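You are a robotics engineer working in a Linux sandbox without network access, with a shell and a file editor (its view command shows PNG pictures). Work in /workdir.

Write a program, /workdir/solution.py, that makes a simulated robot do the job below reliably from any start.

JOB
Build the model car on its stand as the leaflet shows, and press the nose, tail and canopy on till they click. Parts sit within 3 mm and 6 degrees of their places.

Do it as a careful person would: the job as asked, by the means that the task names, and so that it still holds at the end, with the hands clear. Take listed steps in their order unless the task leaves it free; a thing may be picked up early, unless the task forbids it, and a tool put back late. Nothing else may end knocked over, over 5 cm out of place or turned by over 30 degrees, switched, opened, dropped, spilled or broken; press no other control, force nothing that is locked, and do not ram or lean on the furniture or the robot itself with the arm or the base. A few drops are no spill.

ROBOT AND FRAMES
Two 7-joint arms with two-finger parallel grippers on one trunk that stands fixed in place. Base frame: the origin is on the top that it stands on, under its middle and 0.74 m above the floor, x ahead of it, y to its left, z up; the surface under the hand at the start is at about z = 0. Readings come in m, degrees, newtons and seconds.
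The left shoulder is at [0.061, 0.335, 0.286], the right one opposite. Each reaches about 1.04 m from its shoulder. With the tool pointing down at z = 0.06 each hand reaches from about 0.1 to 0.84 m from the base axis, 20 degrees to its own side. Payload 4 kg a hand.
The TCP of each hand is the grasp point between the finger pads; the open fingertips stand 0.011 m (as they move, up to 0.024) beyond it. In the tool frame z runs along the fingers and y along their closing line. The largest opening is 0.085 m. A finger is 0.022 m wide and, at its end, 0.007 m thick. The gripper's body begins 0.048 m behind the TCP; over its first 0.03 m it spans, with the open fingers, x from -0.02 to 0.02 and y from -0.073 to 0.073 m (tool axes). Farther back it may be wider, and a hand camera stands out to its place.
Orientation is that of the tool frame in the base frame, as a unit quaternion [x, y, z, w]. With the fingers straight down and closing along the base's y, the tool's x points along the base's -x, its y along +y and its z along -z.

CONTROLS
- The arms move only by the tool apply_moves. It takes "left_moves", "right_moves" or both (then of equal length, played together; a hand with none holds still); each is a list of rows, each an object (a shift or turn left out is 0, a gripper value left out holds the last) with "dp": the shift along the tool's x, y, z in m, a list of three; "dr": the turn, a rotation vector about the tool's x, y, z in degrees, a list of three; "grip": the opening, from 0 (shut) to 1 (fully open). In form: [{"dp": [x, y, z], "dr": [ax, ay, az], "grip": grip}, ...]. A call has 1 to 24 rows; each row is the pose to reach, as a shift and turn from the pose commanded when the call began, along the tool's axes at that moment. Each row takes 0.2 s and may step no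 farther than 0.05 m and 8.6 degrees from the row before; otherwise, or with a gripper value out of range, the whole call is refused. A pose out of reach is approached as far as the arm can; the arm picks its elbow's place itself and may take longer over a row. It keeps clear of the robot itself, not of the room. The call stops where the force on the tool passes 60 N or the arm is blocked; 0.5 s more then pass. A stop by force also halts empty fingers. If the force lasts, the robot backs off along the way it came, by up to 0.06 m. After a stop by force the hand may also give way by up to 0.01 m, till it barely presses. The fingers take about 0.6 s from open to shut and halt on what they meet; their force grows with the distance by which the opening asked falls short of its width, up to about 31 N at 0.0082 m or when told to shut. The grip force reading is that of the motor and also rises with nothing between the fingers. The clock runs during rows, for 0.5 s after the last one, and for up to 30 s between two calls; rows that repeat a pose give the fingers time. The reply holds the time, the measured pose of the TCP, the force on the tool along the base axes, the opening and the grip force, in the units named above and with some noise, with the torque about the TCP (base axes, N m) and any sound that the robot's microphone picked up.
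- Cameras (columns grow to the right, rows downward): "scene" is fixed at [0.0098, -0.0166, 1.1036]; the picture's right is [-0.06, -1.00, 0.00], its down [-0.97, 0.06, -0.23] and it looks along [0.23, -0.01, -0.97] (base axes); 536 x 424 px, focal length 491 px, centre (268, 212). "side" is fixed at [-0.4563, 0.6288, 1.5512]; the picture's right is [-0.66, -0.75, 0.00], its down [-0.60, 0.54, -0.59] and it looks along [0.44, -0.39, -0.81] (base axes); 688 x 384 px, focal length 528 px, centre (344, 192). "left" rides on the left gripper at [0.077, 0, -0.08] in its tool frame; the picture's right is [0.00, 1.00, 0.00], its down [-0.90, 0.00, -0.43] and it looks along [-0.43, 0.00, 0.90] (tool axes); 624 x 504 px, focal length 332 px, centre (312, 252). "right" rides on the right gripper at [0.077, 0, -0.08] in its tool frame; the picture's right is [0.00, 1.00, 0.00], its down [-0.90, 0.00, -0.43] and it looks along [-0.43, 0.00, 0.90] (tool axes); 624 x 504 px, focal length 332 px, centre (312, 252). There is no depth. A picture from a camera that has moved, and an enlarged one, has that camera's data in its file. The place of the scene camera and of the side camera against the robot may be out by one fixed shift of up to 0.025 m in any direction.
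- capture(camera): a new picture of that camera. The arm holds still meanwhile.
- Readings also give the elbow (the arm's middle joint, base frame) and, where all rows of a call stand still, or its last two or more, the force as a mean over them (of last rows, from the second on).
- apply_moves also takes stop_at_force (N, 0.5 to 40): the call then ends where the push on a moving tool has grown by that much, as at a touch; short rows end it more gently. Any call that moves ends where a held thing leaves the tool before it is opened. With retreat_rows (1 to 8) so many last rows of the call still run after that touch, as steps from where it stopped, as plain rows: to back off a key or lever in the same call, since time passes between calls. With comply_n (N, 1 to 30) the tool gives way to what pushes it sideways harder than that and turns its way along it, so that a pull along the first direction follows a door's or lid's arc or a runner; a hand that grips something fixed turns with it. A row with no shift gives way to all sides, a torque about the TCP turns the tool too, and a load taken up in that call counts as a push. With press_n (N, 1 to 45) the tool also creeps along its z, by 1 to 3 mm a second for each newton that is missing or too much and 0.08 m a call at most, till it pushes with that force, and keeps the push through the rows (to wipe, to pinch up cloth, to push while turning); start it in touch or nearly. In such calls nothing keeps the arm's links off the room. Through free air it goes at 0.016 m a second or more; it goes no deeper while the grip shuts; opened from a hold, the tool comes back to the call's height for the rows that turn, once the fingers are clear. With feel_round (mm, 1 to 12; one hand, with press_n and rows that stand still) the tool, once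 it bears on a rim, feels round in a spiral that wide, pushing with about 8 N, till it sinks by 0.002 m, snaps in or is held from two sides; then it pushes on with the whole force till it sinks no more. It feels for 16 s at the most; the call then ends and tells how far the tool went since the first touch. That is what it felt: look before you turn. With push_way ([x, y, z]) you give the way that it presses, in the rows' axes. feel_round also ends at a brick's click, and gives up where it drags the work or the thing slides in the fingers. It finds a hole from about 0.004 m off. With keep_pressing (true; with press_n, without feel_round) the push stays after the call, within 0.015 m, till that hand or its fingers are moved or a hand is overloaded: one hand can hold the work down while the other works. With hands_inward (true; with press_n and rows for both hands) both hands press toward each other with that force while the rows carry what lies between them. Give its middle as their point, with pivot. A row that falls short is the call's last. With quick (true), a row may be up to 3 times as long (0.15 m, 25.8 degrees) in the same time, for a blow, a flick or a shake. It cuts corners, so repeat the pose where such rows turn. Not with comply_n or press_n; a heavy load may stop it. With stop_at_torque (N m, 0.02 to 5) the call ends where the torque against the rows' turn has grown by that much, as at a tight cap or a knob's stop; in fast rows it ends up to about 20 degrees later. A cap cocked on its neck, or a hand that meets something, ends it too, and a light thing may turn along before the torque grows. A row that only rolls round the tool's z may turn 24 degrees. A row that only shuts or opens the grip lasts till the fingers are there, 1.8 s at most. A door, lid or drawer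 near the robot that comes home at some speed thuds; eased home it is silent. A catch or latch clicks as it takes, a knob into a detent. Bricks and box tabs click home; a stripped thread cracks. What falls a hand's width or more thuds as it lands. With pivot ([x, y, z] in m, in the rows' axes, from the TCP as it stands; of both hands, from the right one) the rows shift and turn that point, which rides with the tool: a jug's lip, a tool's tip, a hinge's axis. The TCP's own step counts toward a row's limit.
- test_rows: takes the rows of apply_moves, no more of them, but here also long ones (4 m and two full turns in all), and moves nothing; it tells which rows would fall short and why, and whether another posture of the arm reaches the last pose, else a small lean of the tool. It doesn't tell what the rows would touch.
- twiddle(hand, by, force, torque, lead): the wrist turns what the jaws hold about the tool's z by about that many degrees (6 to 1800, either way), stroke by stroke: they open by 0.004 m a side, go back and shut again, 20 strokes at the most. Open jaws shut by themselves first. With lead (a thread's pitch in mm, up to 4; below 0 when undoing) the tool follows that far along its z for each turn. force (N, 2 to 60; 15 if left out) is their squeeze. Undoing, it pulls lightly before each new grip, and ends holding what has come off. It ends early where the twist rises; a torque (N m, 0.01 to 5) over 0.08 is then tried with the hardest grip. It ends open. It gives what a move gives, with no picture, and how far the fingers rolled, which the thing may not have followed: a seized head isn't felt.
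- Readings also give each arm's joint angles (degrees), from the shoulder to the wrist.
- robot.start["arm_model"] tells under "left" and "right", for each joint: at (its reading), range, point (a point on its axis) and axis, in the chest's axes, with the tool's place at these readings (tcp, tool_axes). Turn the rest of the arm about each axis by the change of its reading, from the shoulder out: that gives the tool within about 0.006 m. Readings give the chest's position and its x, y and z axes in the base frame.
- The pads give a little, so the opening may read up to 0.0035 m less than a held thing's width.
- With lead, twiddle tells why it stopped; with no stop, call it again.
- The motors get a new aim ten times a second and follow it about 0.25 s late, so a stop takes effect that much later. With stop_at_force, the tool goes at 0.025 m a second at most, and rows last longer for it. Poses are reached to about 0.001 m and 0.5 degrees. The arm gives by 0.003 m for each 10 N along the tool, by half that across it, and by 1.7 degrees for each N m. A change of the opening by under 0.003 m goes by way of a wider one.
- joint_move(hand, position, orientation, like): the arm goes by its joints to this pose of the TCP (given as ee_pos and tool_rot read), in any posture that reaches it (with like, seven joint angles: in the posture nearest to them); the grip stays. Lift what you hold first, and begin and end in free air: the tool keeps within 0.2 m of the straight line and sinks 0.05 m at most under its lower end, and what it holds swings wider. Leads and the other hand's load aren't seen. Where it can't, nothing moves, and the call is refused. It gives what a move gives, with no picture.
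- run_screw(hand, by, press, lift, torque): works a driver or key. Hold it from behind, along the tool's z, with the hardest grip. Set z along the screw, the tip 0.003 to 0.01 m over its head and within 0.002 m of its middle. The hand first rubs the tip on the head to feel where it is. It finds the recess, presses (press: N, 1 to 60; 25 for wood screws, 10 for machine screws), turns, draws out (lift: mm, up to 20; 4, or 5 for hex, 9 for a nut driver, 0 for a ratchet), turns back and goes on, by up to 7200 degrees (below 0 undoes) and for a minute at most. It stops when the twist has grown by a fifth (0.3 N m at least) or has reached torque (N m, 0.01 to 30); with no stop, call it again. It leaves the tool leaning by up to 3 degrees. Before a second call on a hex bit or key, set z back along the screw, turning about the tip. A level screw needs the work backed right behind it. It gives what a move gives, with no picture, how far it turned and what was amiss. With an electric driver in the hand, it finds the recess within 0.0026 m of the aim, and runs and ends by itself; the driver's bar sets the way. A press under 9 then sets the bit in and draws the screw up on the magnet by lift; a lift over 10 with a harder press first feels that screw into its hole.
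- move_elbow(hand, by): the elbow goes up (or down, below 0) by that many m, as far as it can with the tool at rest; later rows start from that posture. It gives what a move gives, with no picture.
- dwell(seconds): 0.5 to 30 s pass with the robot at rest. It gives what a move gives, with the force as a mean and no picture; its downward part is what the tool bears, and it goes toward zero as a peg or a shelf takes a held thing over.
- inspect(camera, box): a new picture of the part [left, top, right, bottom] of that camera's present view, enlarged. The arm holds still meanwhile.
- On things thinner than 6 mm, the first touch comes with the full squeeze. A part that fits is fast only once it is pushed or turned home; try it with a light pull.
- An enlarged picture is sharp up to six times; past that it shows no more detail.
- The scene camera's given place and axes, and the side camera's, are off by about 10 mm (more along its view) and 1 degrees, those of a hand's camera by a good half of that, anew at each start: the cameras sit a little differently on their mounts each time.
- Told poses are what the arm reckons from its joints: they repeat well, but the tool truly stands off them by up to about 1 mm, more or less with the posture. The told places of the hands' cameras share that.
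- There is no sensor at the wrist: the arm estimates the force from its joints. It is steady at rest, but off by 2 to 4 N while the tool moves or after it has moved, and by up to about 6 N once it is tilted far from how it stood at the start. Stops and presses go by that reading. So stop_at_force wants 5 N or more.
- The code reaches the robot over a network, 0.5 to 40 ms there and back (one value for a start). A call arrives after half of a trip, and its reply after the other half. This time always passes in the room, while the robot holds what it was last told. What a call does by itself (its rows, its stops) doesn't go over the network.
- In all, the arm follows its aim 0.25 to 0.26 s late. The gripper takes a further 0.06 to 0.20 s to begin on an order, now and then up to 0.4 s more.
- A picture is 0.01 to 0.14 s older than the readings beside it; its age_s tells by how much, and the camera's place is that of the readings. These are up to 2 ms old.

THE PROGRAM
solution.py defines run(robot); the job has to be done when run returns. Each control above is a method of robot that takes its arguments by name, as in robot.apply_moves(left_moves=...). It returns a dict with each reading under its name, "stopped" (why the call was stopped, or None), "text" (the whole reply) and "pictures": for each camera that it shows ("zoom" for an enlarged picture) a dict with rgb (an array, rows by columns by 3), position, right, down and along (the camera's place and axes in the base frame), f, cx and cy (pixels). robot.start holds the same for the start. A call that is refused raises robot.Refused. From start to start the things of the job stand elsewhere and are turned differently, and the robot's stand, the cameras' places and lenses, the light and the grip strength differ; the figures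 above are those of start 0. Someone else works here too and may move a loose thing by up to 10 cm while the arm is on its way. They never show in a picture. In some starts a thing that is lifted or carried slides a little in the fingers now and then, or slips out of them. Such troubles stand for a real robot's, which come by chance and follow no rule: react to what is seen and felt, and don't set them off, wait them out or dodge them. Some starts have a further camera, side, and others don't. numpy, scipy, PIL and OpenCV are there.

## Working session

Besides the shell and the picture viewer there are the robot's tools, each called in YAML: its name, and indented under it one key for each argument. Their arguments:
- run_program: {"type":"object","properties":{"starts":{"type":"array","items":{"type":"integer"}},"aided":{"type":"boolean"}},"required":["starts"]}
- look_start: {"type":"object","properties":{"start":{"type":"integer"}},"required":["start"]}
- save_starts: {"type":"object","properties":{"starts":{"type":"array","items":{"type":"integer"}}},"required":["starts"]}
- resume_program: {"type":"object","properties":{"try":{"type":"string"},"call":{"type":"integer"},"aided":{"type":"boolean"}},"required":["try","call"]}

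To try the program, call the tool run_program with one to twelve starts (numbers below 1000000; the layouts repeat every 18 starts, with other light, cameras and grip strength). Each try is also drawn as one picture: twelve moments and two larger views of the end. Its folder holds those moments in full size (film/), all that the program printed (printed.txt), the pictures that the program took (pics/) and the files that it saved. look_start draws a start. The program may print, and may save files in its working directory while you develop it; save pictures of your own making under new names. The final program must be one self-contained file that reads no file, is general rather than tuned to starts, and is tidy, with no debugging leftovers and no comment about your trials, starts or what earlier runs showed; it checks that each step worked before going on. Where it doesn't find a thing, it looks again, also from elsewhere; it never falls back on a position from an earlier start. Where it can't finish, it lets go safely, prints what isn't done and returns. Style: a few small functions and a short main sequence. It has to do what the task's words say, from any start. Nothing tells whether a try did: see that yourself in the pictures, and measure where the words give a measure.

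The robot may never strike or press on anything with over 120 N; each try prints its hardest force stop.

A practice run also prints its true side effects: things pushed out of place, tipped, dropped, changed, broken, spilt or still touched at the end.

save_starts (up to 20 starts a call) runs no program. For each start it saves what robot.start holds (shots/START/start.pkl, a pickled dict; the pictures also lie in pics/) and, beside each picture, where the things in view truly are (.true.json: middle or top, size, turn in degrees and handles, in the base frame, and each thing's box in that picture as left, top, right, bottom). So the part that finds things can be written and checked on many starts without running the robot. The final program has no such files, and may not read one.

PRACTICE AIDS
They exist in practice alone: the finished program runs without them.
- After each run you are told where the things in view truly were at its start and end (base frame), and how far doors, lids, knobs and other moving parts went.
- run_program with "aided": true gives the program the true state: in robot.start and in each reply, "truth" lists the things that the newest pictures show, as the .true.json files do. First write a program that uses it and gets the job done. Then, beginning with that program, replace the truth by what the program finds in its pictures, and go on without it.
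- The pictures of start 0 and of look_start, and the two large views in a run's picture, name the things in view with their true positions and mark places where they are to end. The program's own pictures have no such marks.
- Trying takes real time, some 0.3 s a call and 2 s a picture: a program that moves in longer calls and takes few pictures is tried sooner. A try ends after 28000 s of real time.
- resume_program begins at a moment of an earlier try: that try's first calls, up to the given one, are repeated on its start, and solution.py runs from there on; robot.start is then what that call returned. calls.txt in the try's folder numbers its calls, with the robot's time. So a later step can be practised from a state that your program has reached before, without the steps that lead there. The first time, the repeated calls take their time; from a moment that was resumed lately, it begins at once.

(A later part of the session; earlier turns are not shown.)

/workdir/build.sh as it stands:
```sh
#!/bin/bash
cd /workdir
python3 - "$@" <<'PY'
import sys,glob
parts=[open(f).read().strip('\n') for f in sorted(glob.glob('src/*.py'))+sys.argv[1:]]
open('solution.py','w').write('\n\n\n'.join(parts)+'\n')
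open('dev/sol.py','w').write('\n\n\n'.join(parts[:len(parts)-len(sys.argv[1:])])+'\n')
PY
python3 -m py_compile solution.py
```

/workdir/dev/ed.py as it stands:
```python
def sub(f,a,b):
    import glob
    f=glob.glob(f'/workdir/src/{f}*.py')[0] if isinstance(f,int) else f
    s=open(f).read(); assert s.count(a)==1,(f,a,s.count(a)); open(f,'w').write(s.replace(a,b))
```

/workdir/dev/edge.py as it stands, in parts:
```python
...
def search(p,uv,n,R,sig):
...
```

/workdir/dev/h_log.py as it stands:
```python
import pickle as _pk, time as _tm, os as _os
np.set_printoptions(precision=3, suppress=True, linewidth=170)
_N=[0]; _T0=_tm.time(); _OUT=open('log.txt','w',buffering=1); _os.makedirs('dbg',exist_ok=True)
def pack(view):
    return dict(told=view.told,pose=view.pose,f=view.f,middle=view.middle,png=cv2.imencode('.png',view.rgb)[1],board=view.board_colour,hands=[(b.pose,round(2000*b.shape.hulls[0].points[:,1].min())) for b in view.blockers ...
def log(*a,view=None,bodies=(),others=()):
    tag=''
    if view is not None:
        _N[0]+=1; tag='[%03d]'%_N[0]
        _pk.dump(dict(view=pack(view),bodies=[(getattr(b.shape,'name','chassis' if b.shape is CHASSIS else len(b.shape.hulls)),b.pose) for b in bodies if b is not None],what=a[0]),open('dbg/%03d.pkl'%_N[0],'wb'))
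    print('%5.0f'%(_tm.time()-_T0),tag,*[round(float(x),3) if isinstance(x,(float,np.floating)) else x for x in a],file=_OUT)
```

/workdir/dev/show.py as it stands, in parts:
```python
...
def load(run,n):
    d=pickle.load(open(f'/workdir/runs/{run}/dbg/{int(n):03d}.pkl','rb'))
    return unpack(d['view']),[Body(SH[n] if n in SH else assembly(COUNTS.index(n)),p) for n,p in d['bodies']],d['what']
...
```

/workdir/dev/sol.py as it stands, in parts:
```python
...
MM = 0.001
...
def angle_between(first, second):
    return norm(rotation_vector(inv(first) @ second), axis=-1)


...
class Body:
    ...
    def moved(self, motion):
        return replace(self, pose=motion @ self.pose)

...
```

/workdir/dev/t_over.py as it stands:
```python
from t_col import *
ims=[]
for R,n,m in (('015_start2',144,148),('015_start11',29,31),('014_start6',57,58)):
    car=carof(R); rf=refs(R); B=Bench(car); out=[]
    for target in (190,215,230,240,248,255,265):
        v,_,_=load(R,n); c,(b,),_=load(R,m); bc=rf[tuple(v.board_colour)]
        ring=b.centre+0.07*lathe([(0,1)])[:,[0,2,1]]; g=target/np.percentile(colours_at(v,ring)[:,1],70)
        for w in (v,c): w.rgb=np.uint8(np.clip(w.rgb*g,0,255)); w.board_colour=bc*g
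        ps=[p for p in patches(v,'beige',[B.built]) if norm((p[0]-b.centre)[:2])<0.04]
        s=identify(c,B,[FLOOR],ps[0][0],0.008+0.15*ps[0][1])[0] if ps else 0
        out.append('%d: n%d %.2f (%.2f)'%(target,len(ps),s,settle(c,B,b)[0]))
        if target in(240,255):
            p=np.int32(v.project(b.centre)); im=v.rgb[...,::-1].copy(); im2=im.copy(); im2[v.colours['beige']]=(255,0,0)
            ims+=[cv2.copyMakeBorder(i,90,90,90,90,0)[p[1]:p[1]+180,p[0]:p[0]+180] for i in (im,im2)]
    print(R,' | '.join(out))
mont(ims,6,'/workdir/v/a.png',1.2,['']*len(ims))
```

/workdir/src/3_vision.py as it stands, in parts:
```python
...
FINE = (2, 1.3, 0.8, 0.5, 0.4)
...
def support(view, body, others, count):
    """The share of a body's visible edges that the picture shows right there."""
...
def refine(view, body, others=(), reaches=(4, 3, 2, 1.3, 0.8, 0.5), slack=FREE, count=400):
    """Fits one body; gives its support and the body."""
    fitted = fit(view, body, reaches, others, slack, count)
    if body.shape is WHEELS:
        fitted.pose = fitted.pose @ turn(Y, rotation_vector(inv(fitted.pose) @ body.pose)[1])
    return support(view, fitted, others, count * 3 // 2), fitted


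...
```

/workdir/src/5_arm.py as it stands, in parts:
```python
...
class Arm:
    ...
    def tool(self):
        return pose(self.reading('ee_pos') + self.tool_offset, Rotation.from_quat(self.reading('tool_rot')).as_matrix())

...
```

View /workdir/v/a.png

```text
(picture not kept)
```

```bash
cd /workdir && PYTHONPATH=dev python3 - <<'E'
from ed import sub
sub(3,"'beige': [(0.14, 0.06, 0.7)]","'beige': [(0.14, 0.06, 0.63)]")
sub(3,"(0.21, 0.12, 0.6)","(0.21, 0.12, 0.63)")
sub(2,'''    """The tool's pose in a part's frame, the width between the fingers, and a cost for how weakly it holds.

    Fingers that come askew turn the part into line as they shut; the tool's pose is then the straightened one.
    """
''','''    """The tool's pose in a part's frame, the width between the fingers, and a cost for how weakly it holds."""
''')
sub(2,"    straightened: np.ndarray = None\n","")
sub(2,"grasp.cost + angle / 8, grasp.tool)","grasp.cost + angle / 8)")
sub(5,"""        self.held = body.moved(inv(self.tool)) if grasp.straightened is None else replace(body, pose=inv(grasp.straightened))
        self.held_width = max(self.opening, grasp.width)
""","""        self.held, self.held_width = body.moved(inv(self.tool)), max(self.opening, grasp.width)
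""")
E
./build.sh dev/h_log.py; cd dev;  OMP_NUM_THREADS=1 python3 t_over.py; cat > t_heldre.py <<'E'
from show import *
from multiprocessing import Pool
import re
TIGHT=(2e-4,2e-4,2e-4,0.005,0.005,0.005)
def one(run):
    R=os.path.basename(run); prev=None; out=[]
    for l in open(run+'/log.txt'):
        if 'gripped' in l: prev=None
        m=re.search(r'\[(\d{3})\] held ([\d.]+)',l)
        if not m: continue
        v,(b,),_=load(R,m[1]); tool=v.blockers[0].pose
        if prev is not None:
            p=prev.moved(tool); s,t=refine(v,p,reaches=FINE[2:],slack=TIGHT); d=abs(t.corners-b.corners).max()/MM
            if d>0.9: out.append('%s %s %-6s free %.2f tight %.2f d %s rot %.1f'%(R[2:],m[1],b.shape.name[:6],support(v,b,(),600),s,((b.centre-t.centre)@tool[:3,:3]/MM).round(1),angle_between(b.pose,t.pose)))
        prev=b.moved(inv(tool))
    return out
if __name__=='__main__':
    for o in Pool(2).map(one,sorted(glob.glob('/workdir/runs/'+sys.argv[1]))): print(*o,sep='\n',end='\n' if o else '')
E
OMP_NUM_THREADS=1 python3 t_heldre.py '01[45]*'
```

```text
015_start2 190: n1 0.72 (0.72) | 215: n1 0.80 (0.80) | 230: n1 0.80 (0.80) | 240: n1 0.75 (0.75) | 248: n0 0.00 (0.72) | 255: n0 0.00 (0.70) | 265: n0 0.00 (0.67)
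015_start11 190: n1 0.64 (0.64) | 215: n1 0.78 (0.78) | 230: n1 0.86 (0.86) | 240: n1 0.88 (0.88) | 248: n1 0.88 (0.88) | 255: n1 0.86 (0.86) | 265: n1 0.86 (0.86)
014_start6 190: n1 0.68 (0.68) | 215: n3 0.82 (0.82) | 230: n1 0.83 (0.83) | 240: n1 0.84 (0.84) | 248: n1 0.82 (0.82) | 255: n1 0.81 (0.81) | 265: n1 0.80 (0.80)
4_start14 093 side p free 0.91 tight 0.21 d [-0.  -0.2  4.2] rot 1.1
4_start14 095 side p free 0.86 tight 0.71 d [ 0.7  0.  -0.9] rot 0.9
4_start14 103 side p free 0.93 tight 0.45 d [ 0.4 -0.1  0.7] rot 0.2
4_start14 111 nose   free 0.80 tight 0.26 d [ 0.3 -1.  -0.6] rot 0.7
4_start15 036 wheel  free 0.72 tight 0.76 d [-0.8  0.   0.9] rot 0.6
4_start15 101 side p free 0.93 tight 0.77 d [ 0.3 -0.  -0.6] rot 0.6
4_start16 070 seat   free 0.86 tight 0.11 d [ 5.7 -0.3 -0.4] rot 0.2
4_start16 080 seat   free 0.86 tight 0.24 d [ 3.6 -2.  -1.3] rot 0.3
4_start16 088 dashbo free 0.78 tight 0.21 d [0.5 5.6 0.4] rot 1.3
4_start16 098 side p free 0.77 tight 0.15 d [ 0.6 -4.6 -0.2] rot 0.2
4_start16 106 side p free 0.83 tight 0.27 d [ 2.9 -2.9 -1.1] rot 0.2
4_start16 114 nose   free 0.81 tight 0.11 d [-4.3  2.  -0.4] rot 0.6
4_start16 126 tail   free 0.81 tight 0.54 d [-0.  -0.1 -0.6] rot 0.4
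4_start16 147 rear w free 0.99 tight 0.23 d [-1.1  0.9  0.7] rot 0.3
4_start6 034 wheel  free 0.91 tight 0.21 d [ 0.3  0.9 -0.1] rot 0.1
4_start7 054 batter free 0.90 tight 0.42 d [ 0.9  0.5 -0.2] rot 0.1
4_start7 088 dashbo free 0.78 tight 0.76 d [ 0.1 -0.7 -0.1] rot 2.1
4_start7 096 side p free 0.89 tight 0.81 d [ 0.5 -0.1 -0.6] rot 0.6
4_start7 104 side p free 0.90 tight 0.72 d [-0.1  0.   1.2] rot 1.6
4_start7 106 side p free 0.91 tight 0.86 d [ 0.1 -0.1 -1. ] rot 1.4
4_start7 150 rear w free 0.95 tight 0.35 d [-0.1  1.2  0.2] rot 0.2
4_start9 043 wheel  free 0.99 tight 0.22 d [0.4 0.  1.8] rot 0.3
5_start1 052 batter free 0.91 tight 0.40 d [ 0.9 -0.  -0.1] rot 0.2
5_start1 068 seat   free 0.97 tight 0.32 d [-1.1  0.1  0.1] rot 0.1
5_start1 091 dashbo free 0.78 tight 0.72 d [ 2.8  0.7 -3.3] rot 2.3
5_start1 093 dashbo free 0.73 tight 0.74 d [-1.8 -0.3  1.8] rot 3.3
5_start1 095 dashbo free 0.84 tight 0.70 d [ 2.4  0.5 -2.5] rot 4.0
5_start1 097 dashbo free 0.76 tight 0.77 d [-3.5 -0.8  4.1] rot 3.1
5_start1 099 dashbo free 0.79 tight 0.70 d [ 2.6  0.1 -3.2] rot 2.0
5_start1 101 dashbo free 0.75 tight 0.67 d [-2.7 -0.3  3.2] rot 2.1
5_start1 103 dashbo free 0.81 tight 0.75 d [ 2.6  0.6 -3.1] rot 2.1
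5_start1 105 dashbo free 0.75 tight 0.74 d [-1.7 -0.2  1.7] rot 2.5
5_start1 120 side p free 0.90 tight 0.76 d [ 0.6 -0.1 -0.9] rot 0.6
5_start11 063 cabin  free 0.90 tight 0.23 d [-1.9 -2.7 -0.2] rot 0.1
5_start11 071 seat   free 0.90 tight 0.49 d [ 0.5 -2.5 -0.5] rot 1.9
5_start11 079 seat   free 0.83 tight 0.70 d [-0.   1.1  2.6] rot 7.1
5_start11 083 seat   free 0.88 tight 0.22 d [-2.4 -0.7 -0.1] rot 0.4
5_start11 091 dashbo free 0.85 tight 0.70 d [ 0.7  0.2 -0.9] rot 0.6
5_start11 107 side p free 0.99 tight 0.54 d [-0.4 -0.2  2.5] rot 0.3
5_start11 115 nose   free 0.86 tight 0.16 d [-0.2  0.8 -0.3] rot 0.9
5_start11 135 canopy free 0.38 tight 0.37 d [-2.6  3.1  4.4] rot 40.1
5_start15 034 wheel  free 0.75 tight 0.44 d [ 0.7 -0.1 -1. ] rot 0.2
5_start15 042 wheel  free 0.98 tight 0.41 d [-0.3  0.2 -0.8] rot 3.0
5_start15 087 dashbo free 0.81 tight 0.82 d [ 0.8  0.3 -0.9] rot 0.8
5_start15 105 side p free 0.97 tight 0.38 d [-0.  -0.9  0.1] rot 0.4
5_start15 115 side p free 1.00 tight 0.31 d [ 0.6  2.2 -0.8] rot 2.2
5_start15 117 side p free 0.99 tight 0.68 d [ 0.4  0.1 -0.9] rot 1.1
5_start2 202 seat   free 0.87 tight 0.57 d [ 0.7 -0.  -1.1] rot 1.3
5_start2 267 rear w free 0.97 tight 0.71 d [ 0.7  0.3 -1. ] rot 0.8
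5_start2 269 rear w free 0.99 tight 0.77 d [-0.9 -0.2  1.2] rot 0.9
5_start4 044 wheel  free 0.86 tight 0.17 d [ 1.1 -1.2  0.1] rot 0.0
5_start4 055 batter free 0.83 tight 0.20 d [ 1.7 -2.8  0.4] rot 0.4
5_start4 085 seat   free 1.00 tight 0.49 d [ 0.5 -1.2 -0.5] rot 0.6
5_start4 096 dashbo free 0.82 tight 0.27 d [ 1.6 -1.   0. ] rot 0.7
5_start4 098 dashbo free 0.84 tight 0.51 d [-1.5  0.2  1.9] rot 1.2
5_start4 108 side p free 0.88 tight 0.69 d [-1.   0.   0.5] rot 0.1
5_start4 116 side p free 0.97 tight 0.33 d [-0.2  2.8  1.2] rot 0.5
5_start4 124 side p free 0.99 tight 0.96 d [-0.1 -0.1  0.1] rot 180.0
5_start4 132 side p free 0.97 tight 0.75 d [-0.1 -0.3  0.3] rot 179.9
5_start4 138 side p free 0.97 tight 0.18 d [ 0.9 -5.5 -1.8] rot 0.8
5_start4 150 side p free 0.80 tight 0.26 d [ 1.1 -0.2  0.4] rot 0.3
5_start4 180 canopy free 0.60 tight 0.57 d [-0.8  0.6  1.9] rot 0.4
5_start5 034 wheel  free 0.86 tight 0.31 d [-2.1  0.1 -0.6] rot 0.1
5_start5 042 wheel  free 0.99 tight 0.10 d [-2.1 -0.5  0.2] rot 0.1
5_start5 080 seat   free 0.93 tight 0.23 d [ 3.5 -0.8  0.2] rot 0.3
5_start5 083 seat   free 0.87 tight 0.51 d [0.1 1.1 0.1] rot 0.7
5_start5 085 seat   free 0.80 tight 0.50 d [ 1.  -0.2 -1.2] rot 0.4
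5_start5 087 seat   free 0.83 tight 0.12 d [-1.2  0.7  1.2] rot 0.4
5_start5 095 dashbo free 0.85 tight 0.80 d [-0.3  0.3  0.3] rot 2.7
5_start5 097 dashbo free 0.77 tight 0.77 d [ 0.2 -0.2 -0.3] rot 2.5
5_start5 113 side p free 0.97 tight 0.33 d [-0.1 -0.1  4.6] rot 1.6
5_start5 141 canopy free 0.77 tight 0.37 d [-0.1  2.3  0.7] rot 1.8
5_start8 131 seat   free 0.86 tight 0.17 d [ 0.9 -0.5 -0.5] rot 1.0
```

```bash
cd /workdir && ls && wc -l src/* && cat build.sh
```

```text
__pycache__
build.sh
dev
pics
runs
shots
solution.py
src
src_013
src_014
src_015
src_old
start0
v
  193 src/1_geometry.py
  218 src/2_models.py
  193 src/3_vision.py
  155 src/4_search.py
  223 src/5_arm.py
  148 src/6_look.py
  179 src/7_plan.py
  237 src/8_job.py
 1546 total
#!/bin/bash
cd /workdir
python3 - "$@" <<'PY'
import sys,glob
parts=[open(f).read().strip('\n') for f in sorted(glob.glob('src/*.py'))+sys.argv[1:]]
open('solution.py','w').write('\n\n\n'.join(parts)+'\n')
open('dev/sol.py','w').write('\n\n\n'.join(parts[:len(parts)-len(sys.argv[1:])])+'\n')
PY
python3 -m py_compile solution.py
```

```bash
cd /workdir && cat src/1_geometry.py src/2_models.py
```

```text
"""Builds the model car on its stand, in the order of the leaflet.

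Each part has a small solid model whose edges are fitted to the hand cameras' pictures: to find
it, to see how it sits in the fingers, and to check it on the car. Poses are 4 x 4 matrices in m.
The car's frame lies on the table under the stand's middle, x to the car's front and z up.
"""
from bisect import bisect_left
from contextlib import suppress
from dataclasses import dataclass, replace
from functools import cache, cached_property
from itertools import cycle, islice, product

import cv2
import numpy as np
from numpy.linalg import inv, norm
from scipy.optimize import least_squares
from scipy.spatial import ConvexHull, KDTree
from scipy.spatial.transform import Rotation

MM = 0.001
X, Y, Z = np.eye(3)
SIDES = (1, -1)


class Setback(Exception):
    """A step did not work; it may be tried again after a new look."""


class OutOfReach(Setback):
    """The arm could not follow its rows, though nothing stopped it."""


# ---------------------------------------------------------------- geometry

def pose(position=(0, 0, 0), rotation=np.eye(3)):
    matrix = np.eye(4)
    matrix[:3, :3], matrix[:3, 3] = rotation, position
    return matrix


def turn(axis, degrees, about=(0, 0, 0)):
    rotation = cv2.Rodrigues(np.radians(degrees) * np.asarray(axis, float))[0]
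    return pose(about - rotation @ about, rotation)


def twist(vector, about=(0, 0, 0)):
    """The motion given as a shift and a rotation vector."""
    return pose(vector[:3]) @ turn(vector[3:], np.degrees(1), about)


def frame(position, z, x):
    """The pose with this z axis whose x axis is nearest to the given one."""
    z = unit(z)
    y = unit(np.cross(z, x))
    return pose(position, np.column_stack([np.cross(y, z), y, z]))


def unit(vectors):
    return vectors / (norm(vectors, axis=-1, keepdims=True) + 1e-12)


def apply(matrix, points):
    return points @ matrix[:3, :3].T + matrix[:3, 3]


def rotation_vector(matrix):
    return Rotation.from_matrix(matrix[..., :3, :3]).as_rotvec(degrees=True)


def angle_between(first, second):
    return norm(rotation_vector(inv(first) @ second), axis=-1)


def between(start, end, share):
    step = inv(start) @ end
    return start @ pose(step[:3, 3] * share) @ turn(rotation_vector(step), share)


class Shape:
    """A union of convex pieces, each given by its corners in mm."""

    def __init__(self, pieces, crease=24):
        self.hulls = [ConvexHull(np.asarray(piece) * MM) for piece in pieces]
        self.corners = np.vstack([hull.points[hull.vertices] for hull in self.hulls])
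        self.centre, self.half = (self.corners.min(0) + self.corners.max(0)) / 2, np.ptp(self.corners, axis=0) / 2
        self.radius = norm(self.corners - self.centre, axis=1).max()
        planes = [np.unique(hull.equations.round(6), axis=0) for hull in self.hulls]
        self.planes = np.vstack(planes).astype(np.float32)
        self.firsts = np.cumsum([0] + [len(p) for p in planes[:-1]])
        self.crease = np.cos(np.radians(crease))

    def heights(self, points):
        return points.astype(np.float32) @ self.planes[:, :3].T + self.planes[:, 3]

    def distance(self, points):
        """Roughly how far the points lie outside (below 0: inside)."""
        return np.maximum.reduceat(self.heights(points), self.firsts, 1).min(1)

    def hides(self, points, eye, grow=-0.03 * MM):
        """Which points' lines of sight to the eye pass through the shape."""
        near, far = self.heights(points) - np.float32(grow), self.heights(eye) - np.float32(grow)
        crossing, entering = near / (near - far + np.float32(1e-12)), near > far
        enter = np.maximum.reduceat(np.where(entering, crossing, 0), self.firsts, 1)
        leave = np.minimum.reduceat(np.where(entering, 1, crossing), self.firsts, 1)
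        return (enter < leave).any(1)

    @cached_property
    def ridges(self):
        """Points along all edges, less the seams between pieces; their directions, and their faces' normals."""
        found = []
        for hull in self.hulls:
            for (face, k), other in np.ndenumerate(hull.neighbors):
                (start, end), (a, b) = hull.points[np.delete(hull.simplices[face], k)], hull.equations[[face, other], :3]
                if other > face and a @ b < 0.99995:
                    points = np.linspace(start, end, 2 * int(norm(end - start) / MM) + 3)[1::2]
                    found += [(point, unit(end - start), a, b) for point in points]
        points, _, a, b = ridges = np.swapaxes(found, 0, 1)
        above, *beside = (self.distance(points + way * 0.1 * MM) < 0 for way in (a + b, 3 * a - b, 3 * b - a))
        return ridges[:, above | ~np.any(beside, axis=0)]

    def outline(self, eye, count):
        """Up to that many points, and their directions, along the contours and creases that the eye sees."""
        points, ways, a, b = self.ridges
        first, second = ((eye - points) * self.ridges[2:]).sum(2) > 0
        shown = np.flatnonzero((first != second) | first & ((a * b).sum(1) < self.crease))
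        shown = shown[np.linspace(0, len(shown) - 1, min(count, len(shown))).astype(int)]
        shown = shown[~self.hides(points[shown], eye)]
        return points[shown], ways[shown]

    @cached_property
    def cloud(self):
        """Points all over the surface, a few mm apart."""
        points = [self.corners]
        for triangle in np.vstack([hull.points[hull.simplices] for hull in self.hulls]):
            steps = int(np.ptp(triangle, axis=0).max() / (1.5 * MM)) + 1
            a, b = np.triu_indices(steps + 1)
            points.append(np.column_stack([a, b - a, steps - b]) @ triangle / steps)
        points = np.vstack(points)
        return points[np.unique(np.rint(points / (2.5 * MM)), axis=0, return_index=True)[1]]

    @cached_property
    def rests(self):
        """The directions in the shape that can point up while it lies still."""
        faces = ConvexHull(self.corners).equations
        weight = np.average([hull.points.mean(0) for hull in self.hulls], 0, [hull.volume for hull in self.hulls])
        found = []
        for up in -faces[np.argsort(-faces[:, :3] @ weight - faces[:, 3]), :3]:
            leaned = unit(up + 0.2 * np.array(list(product((0, 1, -1), repeat=3))))
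            heights = ((weight - self.corners) @ leaned.T).max(0)
            if heights[0] < heights.min() + 0.03 * MM and all(up @ other < 0.97 for other in found):
                found.append(up)
        return found


@dataclass(eq=False)
class Body:
    """A shape at a pose, and how clearly it was seen there."""
    shape: Shape
    pose: np.ndarray
    score: float = 1

    @property
    def centre(self):
        return apply(self.pose, self.shape.centre)

    @property
    def corners(self):
        return apply(self.pose, self.shape.corners)

    @property
    def cloud(self):
        return apply(self.pose, self.shape.cloud)

    def moved(self, motion):
        return replace(self, pose=motion @ self.pose)

    def reversed(self, axis):
        """The part turned half round on one of its own axes, with its core staying in place."""
        return replace(self, pose=self.pose @ turn(axis, 180, self.shape.core.centre))

    def clearance(self, points, most=0.01):
        """How far the nearest of the points lies outside, up to that much."""
        local = self.pose[:3, :3].T @ points.T - (self.pose[:3, 3] @ self.pose[:3, :3])[:, None]
        near = (abs(local - self.shape.centre[:, None]) < self.shape.half[:, None] + most).all(0)
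        return self.shape.distance(local[:, near].T).min(initial=most)

    def hides(self, points, eye, grow):
        rays = unit(points - eye)
        hidden = norm(np.cross(rays, self.centre - eye), axis=1) < self.shape.radius + grow
        if hidden.any():
            back = inv(self.pose)
            hidden[hidden] = self.shape.hides(apply(back, points[hidden]), apply(back, eye), grow)
        return hidden
# ---------------------------------------------------------------- the kit and the hand, in mm

def box(xs, ys, zs):
    """A box's corners; a single number stands for that much to either side."""
    return np.array(list(product(*[(-s, s) if np.isscalar(s) else s for s in (xs, ys, zs)])), float)


def block(x, y, half_x, half_y, bottom, top, bevel=1.6):
    """A box with bevelled upper edges."""
    return np.vstack([box(half_x, half_y, (bottom, top - bevel)),
                      box(half_x - bevel, half_y - bevel, (top,))]) + (x, y, 0)


def socket(x, y, half_x, half_y):
    """The mouth of a hole in a part's underside, as a thin plate."""
    return box(half_x, half_y, (-0.1, 1)) + (x, y, 0)


def both_sides(points):
    return np.vstack([points, np.multiply(points, (1, -1, 1))])


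def lathe(profile, facets=24):
    """A round piece about the y axis, from pairs of y and radius."""
    angles = np.arange(facets) * 2 * np.pi / facets
    return np.array([(r * np.cos(a), y, r * np.sin(a)) for y, r in profile for a in angles])


def rod(start, end, radius):
    ring = Rotation.align_vectors([np.subtract(end, start)], [Y])[0].apply(lathe([(0, radius)], 8))
    return np.vstack([ring + start, ring + end])


def flank(x, side, top):
    """One side of the bodywork's cross-section."""
    return [(x, side - 2, 0), (x, side, 6), (x, side, top - 5.8), (x, side - 0.9, top - 3),
            (x, side - 3.4, top - 0.7), (x, side - 7, top)]


def shell(sections):
    """The nose or tail from its cross-sections, and its wheel arch."""
    xs, sides, _ = zip(*sections)
    rim = [(22 + 19.5 * np.cos(a), 6.5 + 19.5 * np.sin(a), 0.15) for a in np.linspace(0, np.pi, 13)]
    arch = [(x, np.interp(x, xs, sides) + out, z) for x, z, out in rim + [(2.5, 0, -1.85), (41.5, 0, -1.85)]]
    return [both_sides([point for section in sections for point in flank(*section)]), both_sides(arch)]


def chassis_pieces():
    pieces = [box(100, 31, (34, 40)), block(36.1, 0, 3, 8, 50, 56.7), block(-36.1, 0, 3, 4, 50, 56.7)]
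    prong = [(9, 40), (9, 54), (5.85, 54), (3.35, 51.4), (3.35, 40)]
    for s in SIDES:
        half = [box(50, (31, 44), (34, 40)), box((43.75, 49.3), 29, (40, 67.4)), block(94.1, 0, 4, 13, 40, 53),
                box((31.1, 41), 20, (40, 50)), box((26.1, 27.6), 21.5, (40, 44)), box(26.1, (20, 21.5), (40, 44))]
        for t in SIDES:
            half.append(block(30, 37.5 * t, 6, 2.5, 40, 50))
            half += [np.array([(72 + u * x, t * y, z) for x, z in prong for y in (23, 31)]) for u in SIDES]
        pieces += [piece * (s, s, 1) for piece in half]
    return pieces


@dataclass(eq=False)
class Grasp:
    """The tool's pose in a part's frame, the width between the fingers, and a cost for how weakly it holds."""
    tool: np.ndarray
    width: float
    cost: float = 0


class Part(Shape):
    """A kind of loose part, upright and facing along x. All its pieces have the colour, or only the first so many.

    A hold is (point between the pads, closing line, width, how far the fingertips may pass that point).
    The twins are the turns after which the part looks the same.
    """

    def __init__(self, name, colour, pieces, holds, crease=24, reversible=False, coloured=None):
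        super().__init__(pieces, crease)
        self.core, self.coloured = Shape(pieces[:1]), Shape(pieces[:coloured])
        self.name, self.colour, self.holds, self.reversible = name, colour, holds, reversible
        self.twins = [np.eye(4)] + [turn(Z, 180)] * reversible

    def touched(self, tool, width, side):
        """The points of the surface that the pad on this side meets as it shuts to that width."""
        x, y, z = apply(inv(tool), self.cloud).T
        depth = fingertip(width) - z
        return self.cloud[(abs(x) < 11 * MM) & (depth > 0.9 * MM) & (depth < 37 * MM) & (side * y > width / 2 - 0.8 * MM)]

    @cached_property
    def grasps(self):
        """The holds, come at from all round their closing lines; wide contact near the part's middle costs least."""
        grasps = []
        for hold, tilt, short in product(self.holds, range(-180, 180, 15), (0, 1.5, 3, 5, 7, 9)):
            point, closing, width, reach = np.multiply(hold[0], MM), unit(np.array(hold[1])), hold[2] * MM, hold[3]
            along = apply(turn(closing, tilt), frame((0, 0, 0), closing, 0.001 * X - Z)[:3, 0])
            tool = frame(point + along * ((reach - short) * MM - fingertip(width)), along, np.cross(closing, along))
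            touched = min((self.touched(tool, width, side) for side in SIDES), key=len)
            if len(touched) >= 5 and hand_at(tool, width + 3 * MM).clearance(self.cloud) > 0.5 * MM:
                lever = norm(np.cross(touched.mean(0) - self.centre, closing))
                cost = 1.5 * (hold is not self.holds[0]) + 0.4 * short + (20 + 2 * lever / MM) / len(touched)
                grasps += [Grasp(tool @ turn(Z, roll), width, cost) for roll in (0, 180)]
        return grasps

    @cached_property
    def skewed_grasps(self):
        """The firmer grasps, leaned or rolled as far as the part still fits between the open fingers."""
        grasps = [Grasp(grasp.tool @ turn(axis, side * angle, (fingertip(grasp.width) - 3 * MM) * Z),
                        grasp.width, grasp.cost + angle / 8)
                  for grasp in self.grasps if grasp.cost < 7
                  for axis, angle in ((X, 8), (X, 16), (X, 24), (Z, 10)) for side in SIDES]
        return [grasp for grasp in grasps if hand_at(grasp.tool, grasp.width + SPREAD).clearance(self.cloud) > MM
                and min(len(self.touched(grasp.tool, grasp.width - 6 * MM, side)) for side in SIDES) >= 5]


BOARD = Shape([box(400, (-110, 190), (0, 12))])
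CHOCKS = Shape([box(3, 9, (12, 17)) + (x, y, 0) for x in (-368, -341, -293, -266) for y in (80, 160)])
STAND = Shape([box(125, 62, (12, 28))])
CHASSIS = Shape(chassis_pieces())
WHEELS = Part('wheel set', 'amber',
              [lathe([(-16, 5), (-15, 6), (15, 6), (16, 5)], 16), lathe([(-34, 3), (34, 3)], 16)]
              + [lathe([(34 * s, 16), (35.5 * s, 17.5), (44 * s, 17.5), (45.5 * s, 16)], 32) for s in SIDES],
              [((0, 0, 0), turn(Y, roll)[:3, 0], 12, 5) for roll in (0, 30, -30)], crease=50, reversible=True, coloured=1)
WHEELS.rests, WHEELS.twins = [Z], [twin @ turn(Y, roll) for twin in WHEELS.twins for roll in (0, 30, -30)]
BATTERY = Part('battery block', 'blue',
               [np.vstack([block(0, 0, 24, 18, 0.6, 10, 0.5), box(23.4, 17.4, (0,))])]
               + [box(0.45, 16.3, (9, 10.2)) + (x, 0, 0) for x in (-12, 0, 12)],
               [((x, 0, 5), Y, 36, 2) for x in (0, 17, -17)] + [((0, 0, 5), X, 48, 2)], reversible=True)
FLOOR = Part('cabin floor', 'beige',
             [np.vstack([box(43, 27, (1.3, 8)), box(41.7, 25.7, (0,))]), block(32, 0, 3, 12, 8, 15.3)]
             + [block(-12, 11.5 * s, 6, 4, 8, 14.3) for s in SIDES]
             + [socket(36, 0, 3.25, 8.25), socket(-36, 0, 3.25, 4.25)],
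             [((x, 0, 5), Y, 54, 3.5) for x in (0, 30, -30)])
SEAT = Part('seat', 'amber',
            [block(0, 0, 14, 9, 0, 9.5, 1.5), socket(-1, 0, 6.35, 4.35),
             both_sides([(-13.9, 9, 8.5), (-5.8, 9, 8.5), (-18, 9, 24), (-11.5, 9, 24), (-19, 5, 30), (-14, 5, 30)])],
            [((-13, 0, 19), (0.95, 0, 0.3), 7, 6), ((-5, 0, 10), Y, 18, 7), ((8, 0, 5), Y, 18, 3)])
DASHBOARD = Part('dashboard', 'dark',
                 [block(0, 0, 7, 24, 0, 15, 2), socket(0, 0, 3.25, 12.25), box((-10.5, -7), (6, 17.2), (12.3, 13.7)),
                  lathe([(-0.7, 6.6), (0, 7), (0.7, 6.6)], 12)[:, [1, 0, 2]] + (-10.8, 11.6, 13)],
                 [((-2, 0, 8), Y, 48, 5), ((0, -10, 8), X, 14, 5), ((0, -19, 6), X, 14, 3)])
PANEL = Part('side panel', 'orange',
             [[point for x in (-49.5, 49.5) for point in flank(x, 8, 35) + [(x, -8, 0), (x, -8, 35)]],
              box(6, (7, 8.3), (23.4, 25.6))] + [socket(30 * s, -0.5, 6.25, 2.75) for s in SIDES],
             [((x, 0, z), Y, 16, 5) for x, z in ((0, 27), (12, 27), (-12, 27), (12, 6), (-12, 6), (30, 8), (-30, 8))]
             + [((x, -1, 17.5), Z, 35, 5) for x in (0, 16, -16, 30, -30)], crease=50)
PANEL.rests = [Z, -Z, Y, -Y]
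NOSE = Part('nose', 'orange', shell([(0, 46, 35), (22, 46, 33.7), (40, 45, 29.6), (52, 41.5, 24), (58, 35, 17.2)]),
            [((29, 0, 26.1), (58, 0, -17.8), 60.7, 7)] + [((29, y, 10), X, 58, 3) for y in (0, 22, -22)]
            + [((12, y, 17.5), Z, 35, 6) for y in (28, -28)], crease=50)
TAIL = Part('tail', 'orange',
            [piece * (-1, 1, 1) for piece in shell([(0, 46, 35), (40, 46, 35), (54, 43, 34), (58, 38, 31)])]
            + [block(-43, 22 * s, 5, 2, 34.8, 41.4, 1.2) for s in SIDES],
            [((-29, y, z), X, 58, 5) for y, z in ((0, 27), (24, 10), (-24, 10))]
            + [((-20, y, 17.5), Z, 35, 10) for y in (37, -37)], crease=50)
CANOPY = Part('canopy', 'orange',
              [block(-9, 0, 23, 24.5, 27.4, 30, 2.5), np.vstack([box(49.4, 29.4, (1.4, 9.5)), box(47.9, 27.9, (0,))])]
              + [rod((x, 28.4 * s, 9.4), (top, 23.5 * s, 27.5), 1.2)
                 for x, top in ((48.5, 13), (-48.5, -31)) for s in SIDES],
              [((x, 0, 7), Y, 58.8, 2.5) for x in (-3, 34, -34)] + [((-9, 22 * s, 15), Z, 30, 10) for s in SIDES],
              crease=50, coloured=1)
WING = Part('rear wing', 'dark',
            [np.vstack([box(12, 42, (13.5, 16.5)), box(9, 42, (18,))])]
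            + [box(8.5, (17.2 * s, 26.8 * s), (0, 13.5)) for s in SIDES]
            + [socket(0, 22 * s, 5.25, 2.25) for s in SIDES],
            [((0, 0, 15), X, 24, 6), ((0, 0, 4), Y, 53.6, 5)] + [((0, 22 * s, 5), X, 17, 5) for s in SIDES],
            crease=50, reversible=True)


@dataclass(eq=False)
class Step:
    """A part's place in the car's frame, the height over it from which it is guided, and a point to press it at."""
    part: Part
    position: tuple
    guided: float
    top: tuple
    yaw: float = 0
    clicks: bool = False

    @property
    def place(self):
        return pose(np.multiply(self.position, MM)) @ turn(Z, self.yaw)


LEAFLET = [Step(WHEELS, (72, 0, 46.5), 9, (-3, 0, 6)), Step(WHEELS, (-72, 0, 46.5), 9, (3, 0, 6)),
           Step(BATTERY, (0, 0, 40), 3.5, (0, 0, 10)),
           Step(FLOOR, (0, 0, 50), 4.5, (10, 0, 8)),
           Step(SEAT, (-11, 11.5, 58), 4.5, (10, 0, 9.5)), Step(SEAT, (-11, -11.5, 58), 4.5, (10, 0, 9.5)),
           Step(DASHBOARD, (32, 0, 58), 5, (0, -6, 15)),
           Step(PANEL, (0, 38, 40), 8, (0, 0, 35)), Step(PANEL, (0, -38, 40), 8, (0, 0, 35), yaw=180),
           Step(NOSE, (50, 0, 40), 10, (33, 0, 33), clicks=True), Step(TAIL, (-50, 0, 40), 10, (-35, 0, 35), clicks=True),
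           Step(CANOPY, (0, 0, 67.4), 6, (-3, 0, 30), clicks=True),
           Step(WING, (-93, 0, 75), 4.5, (0, 0, 18))]
WRIST_AND_CAMERA = Shape([box((-53, 45), 45, (-310, -84)), box((40, 98), 16, (-125, -80)), box((40, 80), 45, (-162, -140))])


@cache
def assembly(count):
    """The stand and the chassis with so many of the leaflet's parts on them."""
    mounted = [apply(step.place, hull.points) / MM for step in LEAFLET[:count] for hull in step.part.hulls]
    return Shape([STAND.corners / MM, *chassis_pieces(), *mounted], crease=40)


def fingertip(opening):
    """How far the fingertips stand beyond the TCP (m): they swing forward as they shut."""
    return np.sqrt(0.0568 ** 2 - (opening / 2 - 0.0054) ** 2) - 0.032


@cache
def hand_shape(opening):
    """The gripper in the tool's frame, at an opening in whole mm."""
    tip, pad = fingertip(opening * MM) / MM, opening / 2
    finger = [box(11, (pad, pad + 7.5), (tip - 38, tip)), box(8, (pad + 7, pad + 13), (tip - 42, tip - 6.5)),
              np.vstack([box(15, (pad, pad + 28), (tip - 38,)), box(20, (pad, 62 + pad / 4), (tip - 80, tip - 104)),
                         box(20, (pad, pad + 32), (tip - 48,))])]
    return Shape([piece * (1, s, 1) for piece in finger for s in SIDES] + [box(20, 42, (-100, -48))])


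def hand_at(tool, opening):
    return Body(hand_shape(round(opening / MM)), tool)
```

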